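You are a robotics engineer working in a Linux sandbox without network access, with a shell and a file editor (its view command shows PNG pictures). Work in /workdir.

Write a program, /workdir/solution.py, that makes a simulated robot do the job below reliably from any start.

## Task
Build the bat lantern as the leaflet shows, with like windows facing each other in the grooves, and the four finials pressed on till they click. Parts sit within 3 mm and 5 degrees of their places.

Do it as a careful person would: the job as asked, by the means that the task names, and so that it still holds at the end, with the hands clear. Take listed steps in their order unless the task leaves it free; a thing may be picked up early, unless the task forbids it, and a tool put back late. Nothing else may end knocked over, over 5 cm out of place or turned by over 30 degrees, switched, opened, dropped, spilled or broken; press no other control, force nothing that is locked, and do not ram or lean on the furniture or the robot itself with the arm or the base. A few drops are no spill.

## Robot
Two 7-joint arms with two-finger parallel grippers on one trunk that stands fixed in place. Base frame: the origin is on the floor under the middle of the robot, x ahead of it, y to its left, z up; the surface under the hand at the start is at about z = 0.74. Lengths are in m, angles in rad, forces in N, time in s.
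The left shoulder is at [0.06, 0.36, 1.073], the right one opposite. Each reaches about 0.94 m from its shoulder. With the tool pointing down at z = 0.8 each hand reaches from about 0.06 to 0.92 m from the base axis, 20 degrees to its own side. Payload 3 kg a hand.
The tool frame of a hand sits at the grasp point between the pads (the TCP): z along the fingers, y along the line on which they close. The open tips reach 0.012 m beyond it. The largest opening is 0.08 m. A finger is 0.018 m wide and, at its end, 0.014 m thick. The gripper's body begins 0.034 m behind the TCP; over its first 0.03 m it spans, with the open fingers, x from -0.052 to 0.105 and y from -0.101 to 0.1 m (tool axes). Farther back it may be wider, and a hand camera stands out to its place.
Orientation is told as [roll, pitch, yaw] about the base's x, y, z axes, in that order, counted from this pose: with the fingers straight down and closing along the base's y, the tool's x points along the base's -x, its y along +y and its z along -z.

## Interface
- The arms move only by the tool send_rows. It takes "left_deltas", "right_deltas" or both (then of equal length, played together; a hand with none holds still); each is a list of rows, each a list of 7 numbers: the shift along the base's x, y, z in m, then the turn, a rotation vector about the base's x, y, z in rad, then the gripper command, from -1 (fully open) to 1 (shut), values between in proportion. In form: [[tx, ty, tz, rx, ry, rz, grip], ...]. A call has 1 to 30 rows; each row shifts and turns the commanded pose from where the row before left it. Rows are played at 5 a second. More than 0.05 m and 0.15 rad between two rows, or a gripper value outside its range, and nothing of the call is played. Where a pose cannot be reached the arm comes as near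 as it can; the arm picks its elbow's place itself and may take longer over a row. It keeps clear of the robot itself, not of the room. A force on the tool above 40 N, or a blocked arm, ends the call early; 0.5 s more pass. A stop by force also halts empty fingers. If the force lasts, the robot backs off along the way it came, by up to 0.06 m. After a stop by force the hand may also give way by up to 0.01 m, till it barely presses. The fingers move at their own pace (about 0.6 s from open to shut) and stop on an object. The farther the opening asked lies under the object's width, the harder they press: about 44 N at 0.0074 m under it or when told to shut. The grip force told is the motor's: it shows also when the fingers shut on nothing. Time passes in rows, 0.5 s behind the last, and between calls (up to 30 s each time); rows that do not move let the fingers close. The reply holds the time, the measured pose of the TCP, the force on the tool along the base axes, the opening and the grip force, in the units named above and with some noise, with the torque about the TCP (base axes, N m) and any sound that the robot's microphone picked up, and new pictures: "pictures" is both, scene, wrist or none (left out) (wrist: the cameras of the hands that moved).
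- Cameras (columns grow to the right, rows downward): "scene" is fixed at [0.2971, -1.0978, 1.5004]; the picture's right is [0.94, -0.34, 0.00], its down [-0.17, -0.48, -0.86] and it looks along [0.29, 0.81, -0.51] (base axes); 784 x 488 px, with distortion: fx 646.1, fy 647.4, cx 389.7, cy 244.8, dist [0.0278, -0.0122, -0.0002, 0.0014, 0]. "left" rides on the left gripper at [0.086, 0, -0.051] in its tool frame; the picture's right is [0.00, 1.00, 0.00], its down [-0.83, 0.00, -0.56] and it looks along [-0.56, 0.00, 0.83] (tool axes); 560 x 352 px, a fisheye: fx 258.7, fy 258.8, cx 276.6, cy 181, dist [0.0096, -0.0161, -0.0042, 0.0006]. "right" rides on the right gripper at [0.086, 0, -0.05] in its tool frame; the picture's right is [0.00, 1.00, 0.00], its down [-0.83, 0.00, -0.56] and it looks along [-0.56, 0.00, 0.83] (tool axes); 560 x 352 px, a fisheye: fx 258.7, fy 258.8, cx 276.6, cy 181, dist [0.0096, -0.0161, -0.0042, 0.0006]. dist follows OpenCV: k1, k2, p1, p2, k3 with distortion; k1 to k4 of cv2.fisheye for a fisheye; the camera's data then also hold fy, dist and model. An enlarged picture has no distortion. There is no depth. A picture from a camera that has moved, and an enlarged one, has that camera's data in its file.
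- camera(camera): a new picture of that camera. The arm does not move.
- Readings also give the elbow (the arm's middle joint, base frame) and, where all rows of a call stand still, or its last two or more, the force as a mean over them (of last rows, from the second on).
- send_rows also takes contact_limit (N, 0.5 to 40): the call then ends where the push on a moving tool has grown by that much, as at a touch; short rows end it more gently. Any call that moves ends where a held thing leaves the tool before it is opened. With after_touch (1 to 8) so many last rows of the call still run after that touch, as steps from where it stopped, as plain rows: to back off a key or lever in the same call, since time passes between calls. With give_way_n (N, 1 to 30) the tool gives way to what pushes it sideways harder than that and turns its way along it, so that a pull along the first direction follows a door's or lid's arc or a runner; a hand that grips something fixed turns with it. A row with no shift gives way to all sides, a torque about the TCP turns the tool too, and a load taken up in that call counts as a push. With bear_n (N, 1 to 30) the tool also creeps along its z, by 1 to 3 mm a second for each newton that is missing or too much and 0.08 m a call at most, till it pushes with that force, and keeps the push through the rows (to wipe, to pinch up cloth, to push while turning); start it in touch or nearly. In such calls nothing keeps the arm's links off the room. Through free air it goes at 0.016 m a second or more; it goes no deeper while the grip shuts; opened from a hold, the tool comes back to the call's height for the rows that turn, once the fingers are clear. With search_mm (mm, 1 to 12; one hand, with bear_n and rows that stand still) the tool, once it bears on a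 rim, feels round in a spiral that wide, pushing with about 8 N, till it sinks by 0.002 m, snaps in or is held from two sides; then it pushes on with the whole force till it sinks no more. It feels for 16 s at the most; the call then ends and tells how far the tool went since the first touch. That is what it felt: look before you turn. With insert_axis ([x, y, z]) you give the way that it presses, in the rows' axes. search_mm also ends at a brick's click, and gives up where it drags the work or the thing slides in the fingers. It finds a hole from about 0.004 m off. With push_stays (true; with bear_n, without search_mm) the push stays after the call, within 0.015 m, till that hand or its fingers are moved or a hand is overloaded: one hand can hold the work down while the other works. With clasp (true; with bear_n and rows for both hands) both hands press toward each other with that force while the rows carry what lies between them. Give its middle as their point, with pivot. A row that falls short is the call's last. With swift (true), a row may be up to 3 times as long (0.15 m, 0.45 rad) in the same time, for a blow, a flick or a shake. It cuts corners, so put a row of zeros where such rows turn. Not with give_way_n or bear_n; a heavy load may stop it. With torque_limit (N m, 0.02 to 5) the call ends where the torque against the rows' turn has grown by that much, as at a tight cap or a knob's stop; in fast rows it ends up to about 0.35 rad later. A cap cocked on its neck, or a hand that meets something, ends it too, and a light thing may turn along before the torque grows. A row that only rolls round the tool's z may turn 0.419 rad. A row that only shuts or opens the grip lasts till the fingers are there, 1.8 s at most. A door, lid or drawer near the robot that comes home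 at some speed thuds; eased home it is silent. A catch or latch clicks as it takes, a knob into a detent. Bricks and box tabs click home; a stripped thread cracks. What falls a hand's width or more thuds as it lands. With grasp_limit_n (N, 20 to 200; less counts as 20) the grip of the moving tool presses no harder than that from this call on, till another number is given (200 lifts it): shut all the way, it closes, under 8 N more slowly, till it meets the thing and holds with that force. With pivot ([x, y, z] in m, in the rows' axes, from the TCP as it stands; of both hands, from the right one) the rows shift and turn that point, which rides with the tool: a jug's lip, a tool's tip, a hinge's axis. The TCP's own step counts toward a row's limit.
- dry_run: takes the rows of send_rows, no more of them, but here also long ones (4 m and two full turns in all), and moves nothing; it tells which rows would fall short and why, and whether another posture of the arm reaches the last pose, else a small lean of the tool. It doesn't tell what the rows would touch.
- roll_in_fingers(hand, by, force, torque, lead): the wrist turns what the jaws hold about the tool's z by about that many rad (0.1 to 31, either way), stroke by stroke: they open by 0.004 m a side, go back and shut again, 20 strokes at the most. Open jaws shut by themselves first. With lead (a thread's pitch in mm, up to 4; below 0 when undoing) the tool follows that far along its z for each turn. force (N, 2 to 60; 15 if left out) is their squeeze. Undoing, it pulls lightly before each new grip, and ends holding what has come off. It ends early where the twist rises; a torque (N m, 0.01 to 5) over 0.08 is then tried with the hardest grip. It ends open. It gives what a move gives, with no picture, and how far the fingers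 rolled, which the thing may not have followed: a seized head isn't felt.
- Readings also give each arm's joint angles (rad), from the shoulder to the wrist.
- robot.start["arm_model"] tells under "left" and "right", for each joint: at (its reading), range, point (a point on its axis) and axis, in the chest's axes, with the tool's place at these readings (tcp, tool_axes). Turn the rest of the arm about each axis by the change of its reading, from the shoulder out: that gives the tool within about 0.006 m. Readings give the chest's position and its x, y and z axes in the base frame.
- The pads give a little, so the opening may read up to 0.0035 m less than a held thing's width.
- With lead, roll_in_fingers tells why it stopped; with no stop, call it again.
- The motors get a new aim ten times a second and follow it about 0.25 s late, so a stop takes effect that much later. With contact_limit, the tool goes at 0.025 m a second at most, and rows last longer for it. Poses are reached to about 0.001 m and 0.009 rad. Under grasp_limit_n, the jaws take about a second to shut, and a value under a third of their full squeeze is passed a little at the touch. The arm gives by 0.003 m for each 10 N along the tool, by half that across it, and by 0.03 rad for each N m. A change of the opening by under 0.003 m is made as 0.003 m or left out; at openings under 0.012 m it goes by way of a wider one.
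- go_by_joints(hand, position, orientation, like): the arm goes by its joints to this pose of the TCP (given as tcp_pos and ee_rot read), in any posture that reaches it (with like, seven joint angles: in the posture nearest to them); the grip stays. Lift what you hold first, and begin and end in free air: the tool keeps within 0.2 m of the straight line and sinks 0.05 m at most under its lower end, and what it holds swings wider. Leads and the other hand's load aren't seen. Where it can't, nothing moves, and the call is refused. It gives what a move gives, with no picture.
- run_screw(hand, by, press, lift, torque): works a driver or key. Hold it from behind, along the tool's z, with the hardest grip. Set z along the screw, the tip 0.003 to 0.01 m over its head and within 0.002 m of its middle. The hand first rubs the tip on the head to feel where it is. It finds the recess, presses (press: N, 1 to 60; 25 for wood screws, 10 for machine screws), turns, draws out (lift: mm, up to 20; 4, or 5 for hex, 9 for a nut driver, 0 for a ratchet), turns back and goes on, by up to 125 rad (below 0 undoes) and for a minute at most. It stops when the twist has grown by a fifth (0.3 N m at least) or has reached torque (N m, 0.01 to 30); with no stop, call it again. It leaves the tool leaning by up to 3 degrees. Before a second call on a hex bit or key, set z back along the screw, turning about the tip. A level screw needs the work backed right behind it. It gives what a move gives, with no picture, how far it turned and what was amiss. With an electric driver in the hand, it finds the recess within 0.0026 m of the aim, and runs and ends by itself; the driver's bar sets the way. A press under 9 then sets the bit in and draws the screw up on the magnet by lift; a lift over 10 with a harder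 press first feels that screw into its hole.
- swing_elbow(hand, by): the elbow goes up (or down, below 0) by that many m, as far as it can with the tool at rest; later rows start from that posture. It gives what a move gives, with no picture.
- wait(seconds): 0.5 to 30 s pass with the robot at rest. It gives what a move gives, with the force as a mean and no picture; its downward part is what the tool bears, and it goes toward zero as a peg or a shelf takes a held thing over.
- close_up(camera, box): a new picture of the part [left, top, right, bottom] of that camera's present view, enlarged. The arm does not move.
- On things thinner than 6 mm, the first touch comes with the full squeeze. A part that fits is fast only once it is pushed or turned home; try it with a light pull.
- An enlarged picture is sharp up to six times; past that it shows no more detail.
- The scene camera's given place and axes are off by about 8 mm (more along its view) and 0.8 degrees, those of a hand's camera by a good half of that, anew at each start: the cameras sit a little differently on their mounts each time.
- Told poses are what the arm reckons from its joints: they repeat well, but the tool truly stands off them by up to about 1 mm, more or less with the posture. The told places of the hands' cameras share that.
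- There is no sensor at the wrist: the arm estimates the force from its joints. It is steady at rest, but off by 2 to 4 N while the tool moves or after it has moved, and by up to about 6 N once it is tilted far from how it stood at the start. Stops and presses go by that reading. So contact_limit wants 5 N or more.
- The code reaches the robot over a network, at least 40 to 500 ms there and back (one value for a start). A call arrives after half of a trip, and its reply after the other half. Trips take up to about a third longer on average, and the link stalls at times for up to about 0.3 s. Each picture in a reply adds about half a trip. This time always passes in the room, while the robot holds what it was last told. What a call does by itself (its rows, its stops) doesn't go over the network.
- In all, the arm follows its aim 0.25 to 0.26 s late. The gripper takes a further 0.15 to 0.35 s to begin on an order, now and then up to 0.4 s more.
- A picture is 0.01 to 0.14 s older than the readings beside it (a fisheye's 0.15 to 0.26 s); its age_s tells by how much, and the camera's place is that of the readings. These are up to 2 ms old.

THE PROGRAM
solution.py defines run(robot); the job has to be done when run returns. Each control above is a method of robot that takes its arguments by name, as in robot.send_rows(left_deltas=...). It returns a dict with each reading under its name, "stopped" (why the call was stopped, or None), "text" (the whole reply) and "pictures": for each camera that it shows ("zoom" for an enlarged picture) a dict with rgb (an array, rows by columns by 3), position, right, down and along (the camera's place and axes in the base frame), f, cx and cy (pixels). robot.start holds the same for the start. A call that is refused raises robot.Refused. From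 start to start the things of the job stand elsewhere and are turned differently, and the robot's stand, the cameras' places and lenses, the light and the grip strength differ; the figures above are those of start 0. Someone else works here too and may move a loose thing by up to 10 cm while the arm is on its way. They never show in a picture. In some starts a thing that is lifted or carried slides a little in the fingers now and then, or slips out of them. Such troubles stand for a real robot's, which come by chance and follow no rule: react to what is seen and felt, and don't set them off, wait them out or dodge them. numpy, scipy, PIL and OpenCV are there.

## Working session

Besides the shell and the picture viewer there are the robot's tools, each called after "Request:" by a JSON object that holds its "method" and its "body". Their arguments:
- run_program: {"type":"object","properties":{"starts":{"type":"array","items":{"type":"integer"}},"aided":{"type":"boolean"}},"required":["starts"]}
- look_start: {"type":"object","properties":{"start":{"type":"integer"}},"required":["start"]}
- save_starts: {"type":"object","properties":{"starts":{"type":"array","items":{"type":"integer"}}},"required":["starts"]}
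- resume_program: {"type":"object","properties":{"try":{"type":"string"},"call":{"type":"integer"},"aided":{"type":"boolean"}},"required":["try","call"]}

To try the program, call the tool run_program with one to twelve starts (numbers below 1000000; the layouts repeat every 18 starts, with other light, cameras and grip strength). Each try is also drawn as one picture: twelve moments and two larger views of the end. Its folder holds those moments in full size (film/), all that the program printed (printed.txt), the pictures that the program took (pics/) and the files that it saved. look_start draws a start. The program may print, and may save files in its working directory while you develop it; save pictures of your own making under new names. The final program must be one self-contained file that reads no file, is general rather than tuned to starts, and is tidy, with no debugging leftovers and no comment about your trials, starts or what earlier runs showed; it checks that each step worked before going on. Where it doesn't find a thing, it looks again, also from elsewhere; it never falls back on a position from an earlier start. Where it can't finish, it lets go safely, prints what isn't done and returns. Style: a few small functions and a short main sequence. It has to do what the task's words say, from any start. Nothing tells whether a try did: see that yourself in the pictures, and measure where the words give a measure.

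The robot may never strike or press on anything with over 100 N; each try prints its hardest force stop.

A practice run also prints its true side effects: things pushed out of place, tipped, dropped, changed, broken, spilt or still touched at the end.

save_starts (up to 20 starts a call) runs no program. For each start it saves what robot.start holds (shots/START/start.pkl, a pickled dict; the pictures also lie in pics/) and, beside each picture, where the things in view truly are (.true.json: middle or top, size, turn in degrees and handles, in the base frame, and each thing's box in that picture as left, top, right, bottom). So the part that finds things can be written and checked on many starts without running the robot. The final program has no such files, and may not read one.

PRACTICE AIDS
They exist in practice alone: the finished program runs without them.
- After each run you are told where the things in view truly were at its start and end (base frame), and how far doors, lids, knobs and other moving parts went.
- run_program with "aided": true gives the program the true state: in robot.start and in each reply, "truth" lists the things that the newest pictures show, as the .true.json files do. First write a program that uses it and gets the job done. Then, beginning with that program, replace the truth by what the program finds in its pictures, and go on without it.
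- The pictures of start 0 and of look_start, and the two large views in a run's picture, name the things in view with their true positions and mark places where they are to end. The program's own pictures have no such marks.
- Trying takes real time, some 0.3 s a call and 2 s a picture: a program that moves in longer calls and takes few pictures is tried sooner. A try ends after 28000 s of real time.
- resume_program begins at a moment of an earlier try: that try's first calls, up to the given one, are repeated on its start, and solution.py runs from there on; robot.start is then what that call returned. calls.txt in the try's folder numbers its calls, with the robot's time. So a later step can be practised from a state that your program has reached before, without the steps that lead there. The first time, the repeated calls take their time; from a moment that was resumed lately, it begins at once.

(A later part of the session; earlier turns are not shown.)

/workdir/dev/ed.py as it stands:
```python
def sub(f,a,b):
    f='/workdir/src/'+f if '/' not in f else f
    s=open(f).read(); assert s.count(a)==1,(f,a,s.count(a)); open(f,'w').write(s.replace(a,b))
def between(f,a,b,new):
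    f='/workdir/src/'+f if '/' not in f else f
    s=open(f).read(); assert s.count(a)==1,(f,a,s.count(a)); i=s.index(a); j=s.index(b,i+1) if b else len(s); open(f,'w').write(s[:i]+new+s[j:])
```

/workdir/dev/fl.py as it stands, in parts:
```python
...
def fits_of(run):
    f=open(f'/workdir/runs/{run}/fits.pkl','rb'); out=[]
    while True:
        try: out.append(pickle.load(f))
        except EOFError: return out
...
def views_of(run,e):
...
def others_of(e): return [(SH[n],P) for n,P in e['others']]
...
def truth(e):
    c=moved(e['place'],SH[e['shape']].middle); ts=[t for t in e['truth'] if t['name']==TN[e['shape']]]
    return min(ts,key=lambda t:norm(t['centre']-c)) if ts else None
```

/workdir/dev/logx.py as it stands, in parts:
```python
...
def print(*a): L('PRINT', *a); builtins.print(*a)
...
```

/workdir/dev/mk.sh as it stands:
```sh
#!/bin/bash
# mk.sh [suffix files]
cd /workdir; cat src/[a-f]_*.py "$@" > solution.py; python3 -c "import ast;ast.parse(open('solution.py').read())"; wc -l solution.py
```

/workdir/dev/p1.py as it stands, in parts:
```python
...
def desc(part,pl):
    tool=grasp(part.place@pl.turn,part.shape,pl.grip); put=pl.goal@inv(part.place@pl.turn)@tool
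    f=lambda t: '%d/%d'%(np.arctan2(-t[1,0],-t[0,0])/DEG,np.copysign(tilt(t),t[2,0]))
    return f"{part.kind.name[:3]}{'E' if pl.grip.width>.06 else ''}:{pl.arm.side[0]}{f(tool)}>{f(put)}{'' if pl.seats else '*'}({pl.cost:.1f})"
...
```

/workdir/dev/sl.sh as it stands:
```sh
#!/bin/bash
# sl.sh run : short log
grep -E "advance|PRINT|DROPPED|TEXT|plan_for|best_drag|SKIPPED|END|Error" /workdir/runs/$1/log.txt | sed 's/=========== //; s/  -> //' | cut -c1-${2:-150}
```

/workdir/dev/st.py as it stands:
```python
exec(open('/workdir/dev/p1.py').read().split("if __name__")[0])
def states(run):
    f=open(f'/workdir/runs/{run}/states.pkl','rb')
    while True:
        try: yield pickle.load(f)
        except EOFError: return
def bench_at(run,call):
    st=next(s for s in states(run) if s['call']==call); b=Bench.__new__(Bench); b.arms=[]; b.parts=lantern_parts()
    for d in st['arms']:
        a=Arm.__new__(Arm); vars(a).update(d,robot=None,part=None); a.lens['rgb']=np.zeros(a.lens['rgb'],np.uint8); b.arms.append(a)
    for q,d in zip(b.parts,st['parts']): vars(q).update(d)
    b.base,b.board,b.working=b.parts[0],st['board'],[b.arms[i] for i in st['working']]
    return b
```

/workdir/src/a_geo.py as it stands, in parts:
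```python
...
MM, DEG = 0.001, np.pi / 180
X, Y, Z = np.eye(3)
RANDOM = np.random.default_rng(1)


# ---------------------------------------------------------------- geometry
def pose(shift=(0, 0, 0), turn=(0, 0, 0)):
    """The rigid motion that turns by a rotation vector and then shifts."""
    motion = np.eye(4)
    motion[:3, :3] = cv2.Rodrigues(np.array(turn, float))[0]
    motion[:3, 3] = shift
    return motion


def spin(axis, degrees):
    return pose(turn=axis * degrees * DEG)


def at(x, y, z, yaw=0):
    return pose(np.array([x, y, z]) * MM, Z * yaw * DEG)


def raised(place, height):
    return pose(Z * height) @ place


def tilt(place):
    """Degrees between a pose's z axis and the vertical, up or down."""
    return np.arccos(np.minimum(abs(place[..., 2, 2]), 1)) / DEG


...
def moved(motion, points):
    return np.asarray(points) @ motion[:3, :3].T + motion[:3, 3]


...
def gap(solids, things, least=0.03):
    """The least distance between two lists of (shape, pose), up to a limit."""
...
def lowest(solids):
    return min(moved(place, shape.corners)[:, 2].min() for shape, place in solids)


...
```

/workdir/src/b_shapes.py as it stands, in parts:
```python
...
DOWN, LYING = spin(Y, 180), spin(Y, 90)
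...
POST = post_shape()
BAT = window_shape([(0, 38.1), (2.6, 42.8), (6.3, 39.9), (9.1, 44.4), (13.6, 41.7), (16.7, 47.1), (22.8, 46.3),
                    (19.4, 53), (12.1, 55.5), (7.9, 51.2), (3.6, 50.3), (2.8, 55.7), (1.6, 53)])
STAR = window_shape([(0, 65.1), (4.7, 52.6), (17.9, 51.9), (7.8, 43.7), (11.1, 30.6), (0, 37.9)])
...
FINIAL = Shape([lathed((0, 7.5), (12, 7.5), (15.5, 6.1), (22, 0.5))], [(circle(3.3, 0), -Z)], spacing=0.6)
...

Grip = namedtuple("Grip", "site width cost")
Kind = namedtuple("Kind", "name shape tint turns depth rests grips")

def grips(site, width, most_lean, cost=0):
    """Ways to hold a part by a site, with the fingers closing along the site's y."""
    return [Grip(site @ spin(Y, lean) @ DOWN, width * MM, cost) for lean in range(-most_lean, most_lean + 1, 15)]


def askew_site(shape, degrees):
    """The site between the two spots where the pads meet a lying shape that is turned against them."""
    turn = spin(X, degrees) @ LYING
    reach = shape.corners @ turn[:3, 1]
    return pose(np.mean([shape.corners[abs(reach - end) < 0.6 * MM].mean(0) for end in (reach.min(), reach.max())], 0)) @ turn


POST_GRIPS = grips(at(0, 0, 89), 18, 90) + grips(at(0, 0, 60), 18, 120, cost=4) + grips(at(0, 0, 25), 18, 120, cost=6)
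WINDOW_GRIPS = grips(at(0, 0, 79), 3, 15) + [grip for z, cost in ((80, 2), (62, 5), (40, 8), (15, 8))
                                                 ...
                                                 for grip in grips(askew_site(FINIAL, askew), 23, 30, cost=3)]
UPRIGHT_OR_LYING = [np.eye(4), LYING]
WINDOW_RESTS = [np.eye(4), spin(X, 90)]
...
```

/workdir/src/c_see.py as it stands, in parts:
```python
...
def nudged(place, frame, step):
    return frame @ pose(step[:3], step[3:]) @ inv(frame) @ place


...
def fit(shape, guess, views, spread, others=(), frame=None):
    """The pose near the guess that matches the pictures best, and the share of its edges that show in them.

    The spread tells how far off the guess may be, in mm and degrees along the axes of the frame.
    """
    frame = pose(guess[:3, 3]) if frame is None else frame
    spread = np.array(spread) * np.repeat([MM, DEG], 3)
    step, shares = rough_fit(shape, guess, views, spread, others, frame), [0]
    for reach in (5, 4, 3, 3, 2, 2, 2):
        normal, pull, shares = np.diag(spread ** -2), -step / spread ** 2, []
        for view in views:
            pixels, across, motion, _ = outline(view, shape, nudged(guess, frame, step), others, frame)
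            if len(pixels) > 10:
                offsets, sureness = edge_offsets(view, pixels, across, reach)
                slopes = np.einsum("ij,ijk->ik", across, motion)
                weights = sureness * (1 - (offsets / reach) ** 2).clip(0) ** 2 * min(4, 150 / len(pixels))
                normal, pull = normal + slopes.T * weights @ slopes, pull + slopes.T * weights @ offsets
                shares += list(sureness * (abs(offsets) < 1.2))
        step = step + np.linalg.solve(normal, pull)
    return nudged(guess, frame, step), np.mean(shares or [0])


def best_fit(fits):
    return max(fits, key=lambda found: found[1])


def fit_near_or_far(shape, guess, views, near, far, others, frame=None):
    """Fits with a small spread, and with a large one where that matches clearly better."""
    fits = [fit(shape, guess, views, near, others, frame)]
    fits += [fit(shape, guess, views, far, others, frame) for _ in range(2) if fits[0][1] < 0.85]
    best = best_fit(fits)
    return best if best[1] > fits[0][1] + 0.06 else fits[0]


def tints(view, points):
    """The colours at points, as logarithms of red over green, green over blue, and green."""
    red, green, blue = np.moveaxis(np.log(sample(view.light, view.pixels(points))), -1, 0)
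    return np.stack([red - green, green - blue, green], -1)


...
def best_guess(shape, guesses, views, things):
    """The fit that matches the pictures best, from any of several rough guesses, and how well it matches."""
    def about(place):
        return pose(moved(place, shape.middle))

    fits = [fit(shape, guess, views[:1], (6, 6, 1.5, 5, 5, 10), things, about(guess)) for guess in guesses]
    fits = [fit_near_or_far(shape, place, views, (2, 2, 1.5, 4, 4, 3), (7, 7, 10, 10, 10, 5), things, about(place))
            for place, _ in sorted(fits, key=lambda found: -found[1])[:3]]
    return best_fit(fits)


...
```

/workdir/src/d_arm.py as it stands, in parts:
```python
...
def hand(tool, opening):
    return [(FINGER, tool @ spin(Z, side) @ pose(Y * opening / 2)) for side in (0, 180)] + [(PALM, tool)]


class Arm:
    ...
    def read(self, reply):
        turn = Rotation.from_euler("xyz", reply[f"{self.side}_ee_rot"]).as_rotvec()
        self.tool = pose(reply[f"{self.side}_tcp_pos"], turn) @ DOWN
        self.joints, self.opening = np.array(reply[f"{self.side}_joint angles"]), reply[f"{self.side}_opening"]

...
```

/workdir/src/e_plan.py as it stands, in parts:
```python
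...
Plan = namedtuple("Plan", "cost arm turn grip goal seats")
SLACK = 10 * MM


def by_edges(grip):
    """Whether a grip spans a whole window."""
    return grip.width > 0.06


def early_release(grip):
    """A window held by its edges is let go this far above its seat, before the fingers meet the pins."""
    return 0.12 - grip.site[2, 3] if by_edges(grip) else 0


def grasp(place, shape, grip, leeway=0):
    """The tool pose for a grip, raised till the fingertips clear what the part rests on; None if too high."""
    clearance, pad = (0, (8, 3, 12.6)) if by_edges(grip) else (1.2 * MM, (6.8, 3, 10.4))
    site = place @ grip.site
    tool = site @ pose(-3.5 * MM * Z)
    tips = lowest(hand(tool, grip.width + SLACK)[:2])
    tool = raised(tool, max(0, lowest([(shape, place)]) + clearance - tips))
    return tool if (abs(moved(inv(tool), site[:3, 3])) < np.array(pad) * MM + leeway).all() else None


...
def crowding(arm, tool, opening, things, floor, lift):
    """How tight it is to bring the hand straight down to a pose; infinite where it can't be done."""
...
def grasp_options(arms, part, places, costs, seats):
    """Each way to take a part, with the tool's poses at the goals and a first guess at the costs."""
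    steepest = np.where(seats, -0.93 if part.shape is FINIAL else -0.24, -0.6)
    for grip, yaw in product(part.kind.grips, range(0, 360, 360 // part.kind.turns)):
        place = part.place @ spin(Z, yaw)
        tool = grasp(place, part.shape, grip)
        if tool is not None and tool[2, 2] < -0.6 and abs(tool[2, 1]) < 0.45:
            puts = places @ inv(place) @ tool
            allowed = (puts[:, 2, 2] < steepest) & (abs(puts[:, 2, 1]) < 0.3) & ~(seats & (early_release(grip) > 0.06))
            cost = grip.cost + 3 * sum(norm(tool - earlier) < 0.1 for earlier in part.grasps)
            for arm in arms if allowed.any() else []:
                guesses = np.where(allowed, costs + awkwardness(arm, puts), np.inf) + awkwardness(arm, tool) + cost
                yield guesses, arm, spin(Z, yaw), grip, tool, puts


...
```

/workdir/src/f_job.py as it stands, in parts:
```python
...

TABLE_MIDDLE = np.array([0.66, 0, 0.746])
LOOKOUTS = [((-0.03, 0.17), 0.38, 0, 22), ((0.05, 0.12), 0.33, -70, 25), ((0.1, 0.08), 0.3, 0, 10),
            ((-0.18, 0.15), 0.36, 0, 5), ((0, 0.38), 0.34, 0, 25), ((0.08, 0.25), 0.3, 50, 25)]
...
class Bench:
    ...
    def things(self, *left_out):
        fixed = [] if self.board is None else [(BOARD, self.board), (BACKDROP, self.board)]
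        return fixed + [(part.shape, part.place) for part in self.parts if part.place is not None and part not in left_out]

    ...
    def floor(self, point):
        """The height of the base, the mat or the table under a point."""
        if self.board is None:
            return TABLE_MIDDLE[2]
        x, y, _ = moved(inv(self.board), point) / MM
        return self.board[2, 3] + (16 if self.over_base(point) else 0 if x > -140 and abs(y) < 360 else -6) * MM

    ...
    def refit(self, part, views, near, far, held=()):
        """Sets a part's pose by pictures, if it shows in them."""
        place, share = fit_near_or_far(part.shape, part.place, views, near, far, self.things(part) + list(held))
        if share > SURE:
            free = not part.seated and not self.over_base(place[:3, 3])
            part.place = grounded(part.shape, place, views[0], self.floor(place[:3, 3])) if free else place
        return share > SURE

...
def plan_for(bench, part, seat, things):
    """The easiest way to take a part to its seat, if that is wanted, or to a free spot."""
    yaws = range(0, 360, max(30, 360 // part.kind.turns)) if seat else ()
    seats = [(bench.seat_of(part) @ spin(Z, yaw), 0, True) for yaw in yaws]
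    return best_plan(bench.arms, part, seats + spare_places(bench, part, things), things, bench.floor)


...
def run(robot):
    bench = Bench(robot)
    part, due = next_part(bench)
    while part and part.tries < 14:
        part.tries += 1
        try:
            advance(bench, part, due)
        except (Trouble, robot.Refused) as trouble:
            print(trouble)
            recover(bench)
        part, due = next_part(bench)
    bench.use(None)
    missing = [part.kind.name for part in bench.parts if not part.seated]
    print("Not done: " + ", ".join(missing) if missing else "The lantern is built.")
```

View /tmp/m.png

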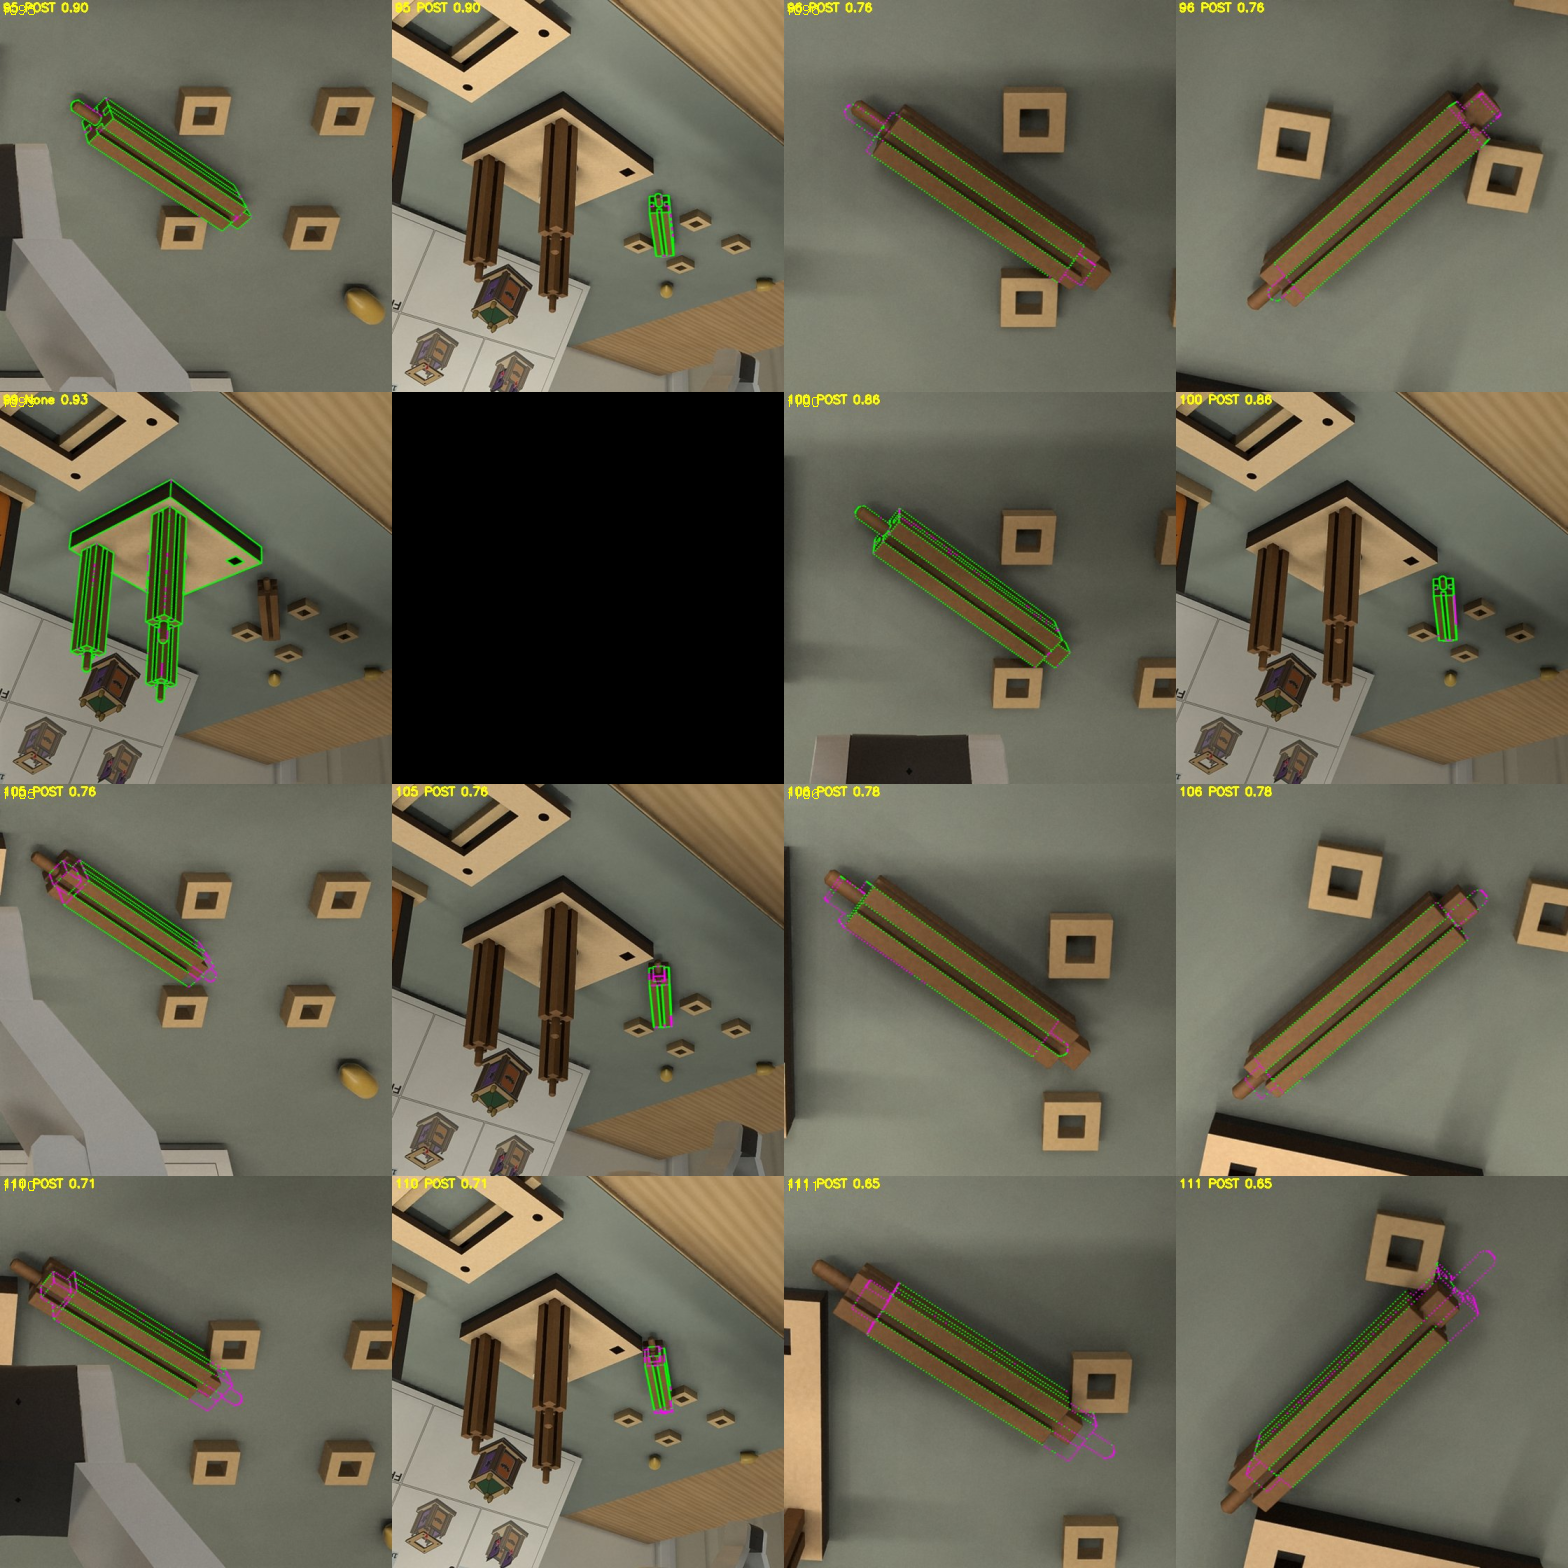

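```bash
cd /workdir && cat > /tmp/t1.py <<'E'
exec(open('/workdir/dev/st.py').read())
for call in (202,245):
    b=bench_at('016_start31',call); p=b.parts[5]; things=b.things(p)
    print(call,np.round((inv(b.board)@p.place)[:3,3]*1000),np.round((inv(b.board)@p.place)[:3,2],2), plan_for(b,p,True,things))
    for z in (89,75,60,45,35,25):
      for up in (0,6,9):
        out=[]
        for g,yaw in product(grips(at(0,0,z),18,135),range(0,360,90)):
            tool=grasp(p.place@spin(Z,yaw),POST,g)
            if tool is None or tool[2,2]>-0.6 or abs(tool[2,1])>0.45: continue
            tool=raised(tool,up*MM)
            gs=[(min(gap(hand(raised(tool,h),0.028)[:2],[t]) for h in (0,0.015)),min(gap(hand(raised(tool,h),0.028)[2:],[t]) for h in (0,0.015,0.03,0.06))) for t in things+[(POST,p.place)]]
            out.append('%d:%d/%d%s'%(np.copysign(tilt(tool),tool[2,0]),min(g[0] for g in gs[:-1])*1000,min(g[1] for g in gs)*1000,'*' if min(crowding(a,tool,0.028,things,0.746,0.055) for a in b.arms)<99 else ''))
        print(z,up,' '.join(out))
E
python3 /tmp/t1.py
```

```text
202 [ 59. 203.   9.] [-0.6  -0.8   0.01] None
89 0 -45:0/-12 -30:0/3 -15:-1/14 0:-1/4 14:-3/-12 29:0/-21 44:0/-21 -44:0/-21 -29:0/-21 -14:-3/-12 0:-1/4 15:-1/14 30:0/6 45:0/-8
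89 6 -45:2/-11 -30:1/8* -15:0/14 0:-1/4 14:1/-12 29:2/-21 44:2/-21 -44:2/-21 -29:2/-21 -14:1/-12 0:-1/4 15:0/14 30:1/11* 45:2/-2*
89 9 -45:3/-12 -30:2/8* -15:1/14* 0:1/4* 14:3/-12 29:4/-21 44:3/-21 -44:3/-21 -29:4/-21 -14:3/-12 0:1/4* 15:1/14* 30:2/13* 45:3/0*
75 0 -45:-4/-14 -30:-4/2 -15:-4/21 0:-5/13 14:-4/-4 29:-4/-15 44:-3/-21 -44:-3/-21 -29:-4/-15 -14:-4/-4 0:-5/13 15:-4/21 30:-4/8 45:-4/-4
75 6 -45:-1/-14 -30:-1/8 -15:-1/24 0:-1/13 14:-1/-5 29:-1/-15 44:-1/-21 -44:-1/-21 -29:-1/-15 -14:-1/-5 0:-1/13 15:-1/24 30:-1/14 45:-1/0
75 9 -45:1/-13 -30:1/10* -15:1/24* 0:1/13* 14:1/-5 29:1/-15 44:1/-21 -44:1/-21 -29:1/-15 -14:1/-5 0:1/13* 15:1/24* 30:1/16* 45:1/3*
60 0 -45:-2/-12 -30:-2/2 -15:-3/21 0:-3/24 14:-4/6 29:-3/-6 44:-3/-15 -44:-3/-15 -29:-3/-7 -14:-4/7 0:-3/24 15:-3/21 30:-2/12 45:-2/2
60 6 -45:0/-10 -30:0/8 -15:0/26 0:-1/24 14:-1/6 29:-1/-6 44:0/-15 -44:0/-15 -29:-1/-7 -14:-1/7 0:-1/24 15:0/26 30:0/17 45:0/6
60 9 -45:0/-10 -30:1/11* -15:2/28* 0:1/24* 14:1/6* 29:1/-6 44:1/-15 -44:1/-15 -29:1/-7 -14:1/7* 0:1/24* 15:2/28* 30:1/18* 45:0/9
45 0 -45:-3/-3 -30:-3/6 -15:-3/22 0:-3/29 14:-4/17 29:-3/1 44:-3/-8 -44:-3/-8 -29:-3/1 -14:-4/17 0:-3/29 15:-3/22 30:-3/13 45:-3/0
45 6 -45:0/-1 -30:0/8 -15:-1/27 0:-1/30 14:0/17 29:1/1* 44:0/-8 -44:0/-8 -29:1/1* -14:0/17 0:-1/30 15:-1/27 30:0/17 45:0/4
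45 9 -45:2/0 -30:1/11* -15:1/30* 0:1/30* 14:3/17* 29:3/1* 44:2/-8 -44:2/-8 -29:3/1* -14:3/17* 0:1/30* 15:1/30* 30:1/19* 45:2/6*
35 0 -45:-5/-6 -30:-4/2 -15:-5/23 0:-5/29 14:-5/21 29:-4/8 44:-5/-3 -44:-5/-3 -29:-4/3 -14:-5/21 0:-5/29 15:-5/23 30:-4/13 45:-5/0
35 6 -45:-1/-5 -30:-1/8 -15:-1/29 0:-1/30 14:0/24 29:-1/8 44:-1/-3 -44:-1/-3 -29:-1/8 -14:0/24 0:-1/30 15:-1/29 30:-1/17 45:-1/5
35 9 -45:1/-5 -30:1/11* -15:1/30* 0:1/30* 14:1/24* 29:1/9* 44:1/-3 -44:1/-3 -29:1/9* -14:1/24* 0:1/30* 15:1/30* 30:1/20* 45:1/7*
25 0 -45:-4/-14 -30:-4/0 -15:-3/23 0:-3/29 14:-4/20 29:-4/7 44:-4/-5 -44:-4/-4 -29:-4/6 -14:-4/19 0:-3/29 15:-3/23 30:-4/14 45:-4/0
25 6 -45:-1/-14 -30:-1/6 -15:-1/29 0:-1/30 14:-1/26 29:-1/11 44:-1/-2 -44:-1/-2 -29:-1/10 -14:-1/24 0:-1/30 15:-1/29 30:-1/19 45:-1/4
25 9 -45:1/-13 -30:1/9* -15:1/30* 0:1/30* 14:1/29* 29:1/13* 44:1/0* -44:1/-1 -29:1/12* -14:1/27* 0:1/30* 15:1/30* 30:1/22* 45:1/6
245 [ 46. 184.  10.] [-0.61 -0.79 -0.01] None
89 0 -44:9/-4 -29:12/5* -14:13/-5 0:14/-15 15:10/-21 30:8/-21 45:11/-15 -45:11/-15 -30:8/-21 -15:10/-21 0:14/-15 14:13/-5 29:12/6* 44:9/-8*
89 6 -44:11/-3 -29:13/8* -14:15/-5 0:14/-15 15:10/-21 30:12/-21 45:13/-15 -45:13/-15 -30:12/-21 -15:10/-21 0:14/-15 14:15/-5 29:13/8* 44:11/-2*
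89 9 -44:14/-2 -29:14/8* -14:15/-5 0:14/-15 15:10/-21 30:13/-21 45:14/-15 -45:14/-15 -30:13/-21 -15:10/-21 0:14/-15 14:15/-5 29:14/8* 44:14/0*
75 0 -44:3/-7 -29:3/6* -14:3/7* 0:3/-5 15:3/-18 30:2/-21 45:3/-21 -45:3/-21 -30:2/-21 -15:3/-18 0:3/-5 14:3/7* 29:3/9* 44:3/-4*
75 6 -44:6/-5 -29:6/10* -14:5/7* 0:3/-5 15:3/-18 30:5/-21 45:7/-21 -45:7/-21 -30:5/-21 -15:3/-18 0:3/-5 14:5/7* 29:6/14* 44:6/1*
75 9 -44:7/-5 -29:6/13* -14:5/7* 0:3/-5 15:5/-18 30:7/-21 45:7/-21 -45:7/-21 -30:7/-21 -15:5/-18 0:3/-5 14:5/7* 29:6/16* 44:7/3*
60 0 -44:-3/-14 -29:-4/4 -14:-4/17 0:-4/6 15:-4/-11 30:-3/-21 45:-3/-21 -45:-3/-21 -30:-3/-21 -15:-4/-11 0:-4/7 14:-4/17 29:-4/12 44:-3/3
60 6 -44:0/-13 -29:-1/10 -14:-1/17 0:-1/7 15:0/-11 30:0/-21 45:0/-21 -45:0/-21 -30:0/-21 -15:0/-11 0:-1/7 14:-1/17 29:-1/17 44:0/7
60 9 -44:1/-11 -29:1/13* -14:1/17* 0:1/7* 15:2/-10 30:2/-21 45:1/-21 -45:1/-21 -30:2/-21 -15:2/-10 0:1/7* 14:1/17* 29:1/17* 44:1/8*
45 0 -44:-4/-14 -29:-4/4 -14:-5/21 0:-5/17 15:-5/-2 30:-4/-12 45:-4/-21 -45:-4/-21 -30:-4/-12 -15:-5/-2 0:-5/16 14:-5/21 29:-4/14 44:-4/5
45 6 -44:-1/-14 -29:-1/9 -14:-1/27 0:-1/17 15:-1/-2 30:-1/-13 45:-1/-21 -45:-1/-21 -30:-1/-13 -15:-1/-2 0:-1/16 14:-1/27 29:-1/20 44:-1/8
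45 9 -44:1/-11 -29:1/12* -14:1/28* 0:1/17* 15:1/-1 30:1/-13 45:1/-21 -45:1/-21 -30:1/-13 -15:1/-1 0:1/16* 14:1/28* 29:1/22* 44:1/10*
35 0 -44:-1/-9 -29:-2/4 -14:-3/22 0:-3/24 15:-3/5 30:-2/-6 45:-1/-15 -45:-1/-15 -30:-2/-6 -15:-3/5 0:-3/24 14:-3/22 29:-2/14 44:-1/1
35 6 -44:0/-9 -29:1/9* -14:0/28 0:-1/24 15:-1/6 30:0/-7 45:0/-15 -45:0/-15 -30:0/-7 -15:-1/7 0:-1/24 14:0/28 29:1/18* 44:0/6
35 9 -44:1/-9 -29:2/12* -14:2/30* 0:1/24* 15:1/6* 30:1/-7 45:1/-15 -45:1/-15 -30:1/-7 -15:1/7* 0:1/24* 14:2/30* 29:2/21* 44:1/8*
25 0 -44:-1/-5 -29:-2/4 -14:-3/22 0:-3/28 15:-3/14 30:-2/-3 45:-1/-11 -45:-1/-11 -30:-2/-3 -15:-3/12 0:-3/28 14:-3/22 29:-2/14 44:-1/1
25 6 -44:2/-2 -29:0/10 -14:-1/28 0:-1/30 15:1/14* 30:3/-2 45:2/-11 -45:2/-11 -30:3/-2 -15:1/12* 0:-1/30 14:-1/28 29:0/18 44:2/6*
25 9 -44:4/-1 -29:2/12* -14:1/30* 0:1/30* 15:2/14* 30:4/-2 45:4/-11 -45:4/-11 -30:4/-2 -15:2/12* 0:1/30* 14:1/30* 29:2/21* 44:4/8*
```

```bash
cd /workdir && sed -n '159,171p;197,209p' runs/016_start31/log.txt | cut -c1-200; bash dev/sl.sh 016_start32 150 | grep -v NONE | grep -A14 -m1 slipped
```

```text
 358.2 advance =========== post #5 try 3 call 202
 358.2   -> plan_for NONE post
 358.2   -> plan_for NONE post
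 358.2   -> plan_for NONE post
 358.2   -> plan_for NONE post
 358.2   -> plan_for NONE post
 358.2   -> plan_for NONE post
 358.2   -> plan_for NONE post
 358.2   -> best_drag left [715.3, 75.9, 776.5] rpy[180.0, 0.0, 150.0] pull [-113.1, -113.1, 0.0]
 369.7       play l {'contact_limit': 7} err [-0.52, -0.17, 6.72] [0.06, 0.1, -0.14] z 776.2 F [-0.1, -1.7, 2.3] w 0.0 stopped in row 9 touchan
 379.2       play l {'contact_limit': 20} err [1.24, 1.34, -0.6] [-0.31, -0.08, 0.23] z 774.1 F [1.4, 0.5, 1.4] w 0.0 
 380.9 advance =========== post #5 try 4 call 209
 380.9 search ['post']
 425.3 advance =========== post #5 try 7 call 245
 425.3   -> plan_for NONE post
 425.3   -> plan_for NONE post
 425.3   -> plan_for NONE post
 425.3   -> plan_for NONE post
 425.3   -> plan_for NONE post
 425.3   -> plan_for NONE post
 425.3   -> plan_for NONE post
 425.3   -> best_drag left [701.3, 57.7, 775.9] rpy[180.0, 0.0, 150.0] pull [-113.1, -113.1, 0.0]
 437.1       play l {'contact_limit': 7} err [0.14, -0.69, 7.1] [0.04, -0.16, 0.03] z 776.0 F [-0.7, -0.3, 2.2] w 0.0 stopped in row 7 touchan
 446.6       play l {'contact_limit': 20} err [1.14, 1.84, -0.1] [0.0, 0.0, 0.0] z 774.4 F [0.5, -0.1, 1.0] w 0.0 
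 448.3 advance =========== post #5 try 8 call 252
 448.3 search ['post']
 274.5 PRINT the post slipped out of the fingers
 279.0 advance post #3 try 2 call 131
 301.7 advance off 90.5
 301.7 advance post #3 try 3 call 146
 301.7 best_drag left [685.1, 28.8, 791.0] rpy[180.0, 0.0, 120.0] pull [20.7, 77.3, 0.0]
 324.5 advance post #3 try 4 call 152
 345.4 advance off 100.2
 345.4 advance post #3 try 5 call 167
 345.4 plan_for post w18 left 73/45>-90/-45 seat cost 9.5 goal [683.0, 30.0, 752.0]
 475.1 PRINT the post does not go in
 494.2 advance post #3 try 6 call 236
 494.2 plan_for post w18 left -83/-1>-90/0 seat cost 2.1 goal [684.0, 31.0, 752.0]
 623.2 PRINT the post does not go in
 640.6 advance post #3 try 7 call 310
 640.6 plan_for post w18 left 0/0>-90/0 seat cost 2.1 goal [685.0, 30.0, 752.0]
```

```bash
cd /workdir && cat > /tmp/e1.py <<'E'
exec(open('/workdir/dev/ed.py').read())
sub('a_geo.py','RANDOM = np.random.default_rng(1)\n','RANDOM = np.random.default_rng(1)\nTABLE_MIDDLE = np.array([0.66, 0, 0.746])\n')
sub('f_job.py','TABLE_MIDDLE = np.array([0.66, 0, 0.746])\n','')
sub('c_see.py','''    return nudged(guess, frame, step), np.mean(shares or [0])
''','''    place = nudged(guess, frame, step)
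    return place, np.mean(shares or [0]) * (lowest([(shape, place)]) > TABLE_MIDDLE[2] - 0.012)
''')
sub('c_see.py','''def tints(view, points):''','''def fit_part(shape, guess, views, near, far, others, frame=None):
    """Fits a part. A fallen post is also tried slid along and end for end, as its long edges match either way."""
    place, share = fit_near_or_far(shape, guess, views, near, far, others, frame)
    if shape is not POST or tilt(place) < 30:
        return place, share
    return best_fit(fit(POST, end, views, (0.6, 0.6, 10, 0.6, 0.6, 1), others, end @ pose(POST.middle))
                    for end in [place, place @ at(0, 0, 110) @ spin(X, 180)] * 3)


def tints(view, points):''')
sub('c_see.py','fits = [fit_near_or_far(shape, place, views, (2, 2, 1.5','fits = [fit_part(shape, place, views, (2, 2, 1.5')
sub('f_job.py','place, share = fit_near_or_far(part.shape, part.place, views, near, far, self.things(part) + list(held))','place, share = fit_part(part.shape, part.place, views, near, far, self.things(part) + list(held))')
E
python3 /tmp/e1.py; cat > /tmp/t2.py <<'E'
exec(open('/workdir/dev/fl.py').read())
import os
for run in sorted(os.listdir('/workdir/runs')):
    if not os.path.exists(f'/workdir/runs/{run}/fits.pkl'): continue
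    for e in fits_of(run):
        if e['shape']!='POST' or tilt(e['place'])<30 or e['share']<0.55 or e['who']=='check_hold': continue
        t=truth(e); vs=views_of(run,e)
        if t is None or vs is None: continue
        t0=time.time()
        if e['who']=='rest': P,s=best_guess(POST,e['guesses'],vs,others_of(e))
        else: P,s=fit_part(POST,e['guess'],vs,e['near'],e['far'],others_of(e),e['frame'])
        err=lambda P: np.round((moved(P,POST.middle)-t['centre'])*1000,1)
        print(run,e['n'],e['who'],len(vs),'old %.2f'%e['share'],err(e['place']),'%.0f'%tilt(e['place']),'new %.2f'%s,err(P),'%.0f'%tilt(P),'flip' if P[:3,2]@e['place'][:3,2]<0 else '','tt',t['tilt'],'%.1fs'%(time.time()-t0))
E
python3 /tmp/t2.py
```

```text
015_start11 68 rest 2 old 0.88 [-0.5 -0.7  0.8] 90 new 0.88 [-0.5 -0.7  0.9] 90  tt 90 4.7s
015_start11 69 find_again 2 old 0.86 [ 0.4 -0.8 -1.1] 90 new 0.86 [ 0.4 -0.8 -1.2] 90  tt 90 1.1s
015_start11 70 pick 1 old 0.93 [ 0.2 -1.   1.7] 89 new 0.91 [ 0.2 -0.9  1.9] 89  tt 90 0.5s
016_start31 90 rest 2 old 0.86 [-1.3 -0.8 -0.4] 89 new 0.86 [-1.1 -0.7 -0.6] 90  tt 90 5.0s
016_start31 91 find_again 2 old 0.81 [-1.  -0.7 -0.3] 90 new 0.84 [-1.2 -1.  -0.3] 89  tt 90 1.6s
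016_start31 95 rest 2 old 0.90 [-1.  -1.  -0.4] 90 new 0.91 [-1.  -1.  -0.4] 90  tt 90 4.8s
016_start31 96 find_again 2 old 0.76 [  4.5  -6.4 -15.6] 84 new 0.75 [ 0.6 -0.7 -4. ] 88  tt 90 1.6s
016_start31 100 rest 2 old 0.86 [-0.6 -0.7 -0.3] 90 new 0.86 [-0.6 -0.7 -0.3] 90  tt 90 4.6s
016_start31 101 find_again 2 old 0.77 [-0.6 -1.1 -0.5] 89 new 0.77 [-0.6 -1.1 -0.5] 89  tt 90 1.5s
016_start31 105 rest 2 old 0.76 [ 9.4 12.1 -2.3] 88 new 0.78 [ 1.3  0.6 -3.8] 89 flip tt 90 5.2s
016_start31 106 find_again 2 old 0.78 [  7.8  -1.6 -15.5] 82 new 0.78 [-0.4 -1.  -2.6] 89 flip tt 90 1.6s
016_start31 110 rest 2 old 0.71 [10.8 15.6 -0.4] 89 new 0.88 [-0.1 -0.4 -0.3] 87 flip tt 93 5.4s
016_start31 111 find_again 2 old 0.65 [11.1 16.  -1.4] 88 new 0.83 [ 0.2 -0.9 -2.5] 89 flip tt 93 1.6s
016_start31 112 pick 1 old 0.81 [3.9 5.5 0.4] 87 new 0.93 [ 0.5  0.3 -0. ] 87 flip tt 93 0.7s
016_start31 113 pick 1 old 0.84 [ 3.2  4.5 -1.6] 88 new 0.92 [-0.1 -0.7 -1.9] 88 flip tt 93 0.7s
016_start31 142 rest 2 old 0.87 [-0.   0.  -0.2] 90 new 0.87 [-0.   0.1 -0.2] 90  tt 90 4.8s
016_start31 143 find_again 2 old 0.88 [ 0.6 -0.7 -2.8] 90 new 0.88 [ 0.6 -0.7 -2.8] 90  tt 90 1.3s
016_start31 144 pick 1 old 0.85 [0.1 0.6 0.8] 90 new 0.86 [0.1 0.6 0.8] 90  tt 90 0.5s
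016_start32 72 rest 2 old 0.86 [ 0.2  0.1 -1.1] 90 new 0.83 [-0.2 -0.4 -0.6] 90  tt 90 5.9s
016_start32 73 find_again 2 old 0.83 [-0.4  0.2 -0.6] 89 new 0.83 [-0.4  0.2 -0.7] 89  tt 90 1.7s
016_start32 75 rest 2 old 0.61 [ 7.5 29.  -0.8] 90 new 0.92 [-0.7 -0.  -1. ] 90  tt 90 1.8s
016_start32 77 rest 2 old 0.88 [ 0.7  5.6 -0.6] 89 new 0.91 [-0.9 -0.2 -0.7] 89 flip tt 90 5.7s
016_start32 78 find_again 2 old 0.81 [ 0.8  5.6 -1.2] 90 new 0.88 [-0.9 -0.2 -0.9] 89 flip tt 90 1.7s
016_start32 79 pick 1 old 0.83 [1.3 4.9 0.4] 90 new 0.94 [-0.5 -0.8  0.8] 90 flip tt 90 0.7s
016_start32 148 rest 2 old 0.83 [ 0.7 -0.8 -4. ] 86 new 0.84 [-0.4  0.5 -1.2] 90  tt 90 5.2s
016_start32 149 find_again 2 old 0.86 [-0.8  0.5 -0.8] 90 new 0.86 [-0.8  0.6 -0.9] 90  tt 90 1.1s
016_start32 164 pick 1 old 0.94 [-0.2 -0.2  1.8] 90 new 0.94 [-0.2 -0.2  1.8] 90  tt 90 0.5s
```

```bash
cd /workdir && cat > /tmp/e2.py <<'E'
exec(open('/workdir/dev/ed.py').read())
between('c_see.py','def fit_part(','def tints(','''def fit_part(shape, guess, views, near, far, others, frame=None):
    """Fits a part. A fallen post or window is also tried slid along and end for end: its long edges match either way."""
    place, share = fit_near_or_far(shape, guess, views, near, far, others, frame)
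    if shape not in (POST, BAT, STAR) or tilt(place) < 30:
        return place, share
    ends = [place, place @ at(0, 0, 110 if shape is POST else 90) @ spin(X, 180)]
    return best_fit(fit(shape, end, views, (0.6, 0.6, 10, 0.6, 0.6, 1), others, end @ pose(shape.middle)) for end in ends * 3)


''')
sub('b_shapes.py','Grip = namedtuple("Grip", "site width cost")','Grip = namedtuple("Grip", "site width cost clearance")')
between('b_shapes.py','def grips(site','def askew_site','''def grips(site, width, most_lean, cost=0, clearance=1.2):
    """Ways to hold a part by a site, with the fingers closing along the site's y and their tips clear of the floor."""
    return [Grip(site @ spin(Y, lean) @ DOWN, width * MM, cost, clearance * MM)
            for lean in range(-most_lean, most_lean + 1, 15)]


''')
between('b_shapes.py','POST_GRIPS = ','UPRIGHT_OR_LYING =','''POST_GRIPS = [grip for z, cost in ((89, 0), (75, 4), (60, 4), (42, 6), (25, 6))
              for grip in grips(at(0, 0, z), 18, 120, cost) + grips(at(7, 0, z) @ LYING, 18, 30, cost + 10, clearance=11)]
WINDOW_GRIPS = grips(at(0, 0, 79), 3, 15) + [grip for z, cost in ((80, 2), (62, 5), (40, 8), (15, 8))
                                             for grip in grips(at(0, 0, z, 90), 69, 135, cost, clearance=0)]
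FINIAL_GRIPS = grips(at(0, 0, 10.5), 15, 105) + [grip for askew, cost in ((15, 5), (30, 12), (45, 12), (60, 3), (75, 3), (90, 3))
                                                 for turn in {askew, 180 - askew, 180 + askew, 360 - askew}
                                                 for grip in grips(askew_site(FINIAL, turn), 23, 30, cost)]
''')
sub('e_plan.py','''    clearance, pad = (0, (8, 3, 12.6)) if by_edges(grip) else (1.2 * MM, (6.8, 3, 10.4))
''','''    pad = (8, 3, 12.6) if by_edges(grip) else (6.8, 3, 10.4)
''')
sub('e_plan.py','lowest([(shape, place)]) + clearance - tips','lowest([(shape, place)]) + grip.clearance - tips')
sub('f_job.py','part.tries < 14','part.tries < 24')
E
python3 /tmp/e2.py; cat > /tmp/t1.py <<'E'
exec(open('/workdir/dev/st.py').read())
for call in (202,245,289):
    b=bench_at('016_start31',call); p=b.parts[5]; things=b.things(p); t0=time.time(); pl=plan_for(b,p,True,things)
    print(call,pl and desc(p,pl),pl and (pl.grip.site[:3,3],pl.grip.clearance),time.time()-t0)
E
python3 /tmp/t1.py; python3 dev/p3.py 60 post; python3 dev/p1.py $(seq 0 8) > /tmp/a.txt & cd /workdir; python3 dev/p1.py $(seq 9 17) > /tmp/b.txt; wait; cat /tmp/a.txt /tmp/b.txt
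```

```text
202 pos:l53/-29>86/59(27.2) (array([0.007, 0.   , 0.042]), 0.011) 0.38228440284729004
245 pos:l-127/-29>0/-30*(26.0) (array([0.   , 0.   , 0.089]), 0.0012) 0.3580489158630371
289 pos:l-123/-28>86/59(14.4) (array([0.  , 0.  , 0.06]), 0.0012) 0.22696566581726074
== post 59 / 60 moves [ 0 32 25  2] time 1.0
   post seed26 L15 #3 at [129.  46.   9.] top90 drag14[-10 -39] drag14[-10  39] drag14[ 10 -39] drag14[-10  39] drag14[ 10 -39]
   post seed0 L15 #4 at [-4. 50. 25.] top-155 pos:l25/-30>-179/59(14.4)
   post seed1 L8 #4 at [-2. 92.  9.] top-172 pos:r10/-30>-178/59(21.4)
   post seed2 L15 #3 at [71. 61.  9.] top140 drag0[-20  35] pos:l-39/-15>-179/74(14.6)
0 52.8 fin:l153/15>-90/14*(26.2) c p p p p b b s s t fin:l-83/45>-90/-30*(13.6) f fin:l0/45>-90/-29*(13.1) f fin:l-40/0>59/0*(25.3) fin:l180/-30>0/44*(13.2) f fin:r74/-30>90/44*(13.3) f r
1 53.7 fin:r-149/0>0/0*(23.2) c p p p p b b s s t fin:l-51/45>-90/-30*(13.6) f fin:l-139/45>-90/-30*(13.7) f fin:r19/14>-15/14*(31.2) fin:l0/0>0/0*(21.9) fin:l0/45>-90/-29*(13.0) f fin:l180/-30>0/44*(13.2) f r
2 49.7 fin:l45/0>180/0*(22.9) c p p p p b b s s t fin:l-68/-14>0/-14*(22.8) fin:r180/-30>-30/44*(13.1) f fin:l0/45>-90/-29*(13.1) f fin:l3/0>59/0*(25.6) fin:l0/45>-90/-29*(13.1) f fin:r131/0>180/0*(22.6) fin:l180/-30>-30/44*(13.2) f r
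3 55.2 can:l-74/-30>-59/-30(6.2) p p p p batE:r0/-30>0/-30(9.4) batE:r0/-30>0/-30(9.3) s staE:r0/-14>90/-14(6.8) t fin:l-92/0>-60/0*(25.4) fin:l180/-30>-90/44*(13.5) fin:l30/-14>-30/-14(6.8) fin:l-92/0>-105/0*(24.9) fin:l0/45>-90/-29*(13.0) f fin:l-83/45>-90/-30*(15.4) f fin:l-67/0>0/0*(22.2) fin:l180/-30>-90/44*(13.5) f r
4 50.2 fin:r68/0>104/0*(25.0) c p p p p b b s s t fin:l-7/-14>120/-14*(26.5) fin:r180/-30>90/44*(13.3) f fin:l-69/0>-90/0*(24.7) fin:r180/-30>90/44*(13.3) f fin:l0/45>-90/-29*(13.1) f fin:l-72/0>0/0*(21.8) fin:l180/-30>0/44*(13.2) f r
5 47.7 c p p p p b b s s t fin:l41/-30>0/44*(16.0) f fin:l151/-30>0/44*(13.7) f fin:l31/-30>0/44*(13.4) f fin:l-97/45>-90/-30*(13.3) f r
6 41.3 fin:l-27/0>15/0*(26.9) c p p p p b b s s t fin:r180/-30>90/44*(13.2) f fin:l-17/0>-180/0*(22.2) fin:r180/-30>90/44*(13.2) f fin:l-134/45>-90/-29*(13.6) f fin:l-86/45>-90/-30*(15.3) f r
7 36.7 c p p p p b b s s t fin:l162/-30>0/44*(13.5) f fin:l-91/0>0/0*(22.5) fin:l180/-30>0/44*(13.1) f fin:l-135/45>-90/-29*(13.9) f fin:l-77/45>-90/-30*(13.8) f r
8 42.0 c p p p p b b s s t fin:l-58/0>59/0*(25.2) fin:l180/-30>0/44*(13.1) f fin:l-93/0>0/0*(21.8) fin:l180/-30>0/44*(13.1) f fin:l-116/45>-90/-30*(13.6) f fin:l141/-30>0/44*(13.6) f r
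9 48.8 fin:r34/15>180/14*(24.0) c p p p p b b s s t fin:l-162/45>-90/-30*(15.4) f fin:l-53/0>59/0*(25.3) fin:r180/-30>90/44*(13.1) f fin:l180/-30>-30/44*(13.0) f fin:l-17/0>59/0*(24.8) fin:l180/-30>-30/44*(13.1) f r
10 60.9 fin:r13/0>59/0*(24.7) c p p p p b b s s t fin:l20/14>-15/14*(29.7) fin:l0/45>-90/-29*(12.9) f fin:l-57/-14>0/-14*(24.7) fin:r180/-30>90/44*(13.2) f fin:l-64/0>59/0*(25.2) fin:l0/45>-90/-29*(13.0) f fin:l180/-30>0/44*(13.2) f r
11 53.3 fin:l56/0>180/0*(23.5) fin:r-159/30>0/29*(25.6) c p p p p b b s s t fin:l0/45>0/-29*(13.1) f fin:l-89/0>0/0*(22.4) fin:l0/45>0/-29*(13.1) f fin:r0/45>90/-29*(14.4) f fin:l27/-30>-90/44*(13.5) f r
12 55.2 fin:l-146/0>0/0*(22.6) fin:r96/-15>-120/-14*(26.6) c p p p p b b s s t fin:l0/45>-90/-29*(12.9) f fin:r48/-30>90/44*(13.5) f fin:l-10/0>120/0*(25.8) fin:l180/-30>0/44*(13.3) f fin:l0/0>0/0*(21.7) fin:l0/45>-90/-29*(13.1) f r
13 53.7 fin:l-45/-15>15/-15*(29.0) c p p p p b b s s t fin:l-38/45>-90/-30*(13.1) f fin:r180/-30>90/44*(13.4) f fin:l-39/14>0/14*(24.0) fin:l0/45>-90/-29*(13.0) f fin:l52/-30>0/44*(13.6) f r
14 49.5 fin:l52/-15>-180/-14*(23.0) c p p p p b b s s t fin:l-90/0>-60/0*(25.1) fin:l180/-30>0/44*(13.1) f fin:l-89/-15>0/-14*(22.9) fin:l0/0>0/0*(21.7) fin:l180/-30>0/44*(13.1) f fin:l-113/45>-90/-29*(13.6) f fin:l180/-30>0/44*(13.1) f r
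15 45.9 c p p p p b b s s t fin:l-33/0>0/0*(22.4) fin:l0/45>0/-29*(13.0) f fin:l-82/45>0/-29*(15.3) f fin:l-108/45>0/-30*(13.3) f fin:l-47/45>0/-29*(13.2) f r
16 45.8 fin:r-23/-15>15/-15*(28.1) fin:r-71/45>90/-30*(13.8) can:r-1/45>90/-30*(13.0) c p p p p b b s s t fin:l0/45>-90/-29*(13.3) f f fin:r4/-30>0/44*(13.8) f fin:r-9/0>59/0*(24.6) fin:r0/45>90/-29*(13.2) f r
17 54.2 fin:l6/0>-180/0*(22.8) c p p p p b b s s t fin:l180/0>-75/0*(25.6) fin:r180/-30>-30/44*(13.8) f fin:l7/45>-90/-30*(14.0) f fin:l180/-30>0/44*(13.2) f fin:r-45/-14>0/-14*(23.2) fin:l0/45>-90/-29*(13.1) f r
```

```bash
cd /workdir && cat > /tmp/e3.py <<'E'
exec(open('/workdir/dev/ed.py').read())
sub('e_plan.py','~(seats & (early_release(grip) > 0.06))','~(seats & (grip.cost >= MAKESHIFT))')
sub('e_plan.py','SLACK = 10 * MM\n','SLACK = 10 * MM  # how much wider than a part the fingers open\nMAKESHIFT = 8  # grips that cost this much serve only to set a part aside\n')
E
python3 /tmp/e3.py; cat dev/resume.py; sed -n '200,204p' runs/016_start31/calls.txt | cut -c1-200; python3 /tmp/t1.py
```

```text
# resume.py run call -> writes solution.py that goes on from that state
import sys,pickle,base64,subprocess
run,call=sys.argv[1],int(sys.argv[2]); f=open(f'/workdir/runs/{run}/states.pkl','rb')
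while True:
    st=pickle.load(f)
    if st['call']==call: break
open('/tmp/res.py','w').write(f'''
import base64
_ST = pickle.loads(base64.b64decode({base64.b64encode(pickle.dumps(st))!r}))
_S['calls'] = _ST['call']
def _init(self, robot):
    self.robot, self.arms, self.parts = robot, [], lantern_parts()
    for d in _ST['arms']:
        a = Arm.__new__(Arm); vars(a).update(d, robot=robot, part=None); a.lens['rgb'] = np.zeros(a.lens['rgb'], np.uint8); self.arms.append(a)
    for q, d in zip(self.parts, _ST['parts']): vars(q).update(d)
    self.base, self.board, self.working = self.parts[0], _ST['board'], [self.arms[i] for i in _ST['working']]
Bench.__init__ = _init
''')
subprocess.run(['/workdir/dev/mk.sh','dev/logx.py','/tmp/res.py']+sys.argv[3:])
200 358.2 s send_rows
201 358.2 s camera
202 358.4 s close_up
203 362.5 s send_rows
204 364.9 s send_rows
202 pos:l53/0>-180/0*(34.2) (array([0.007, 0.   , 0.089]), 0.011) 0.30443882942199707
245 pos:l-127/-29>0/-30*(26.0) (array([0.   , 0.   , 0.089]), 0.0012) 0.2901759147644043
289 pos:l-123/-28>86/59(14.4) (array([0.  , 0.  , 0.06]), 0.0012) 0.21089577674865723
```

```bash
cd /workdir && python3 dev/resume.py 016_start31 202
```

```text
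1430 solution.py
```

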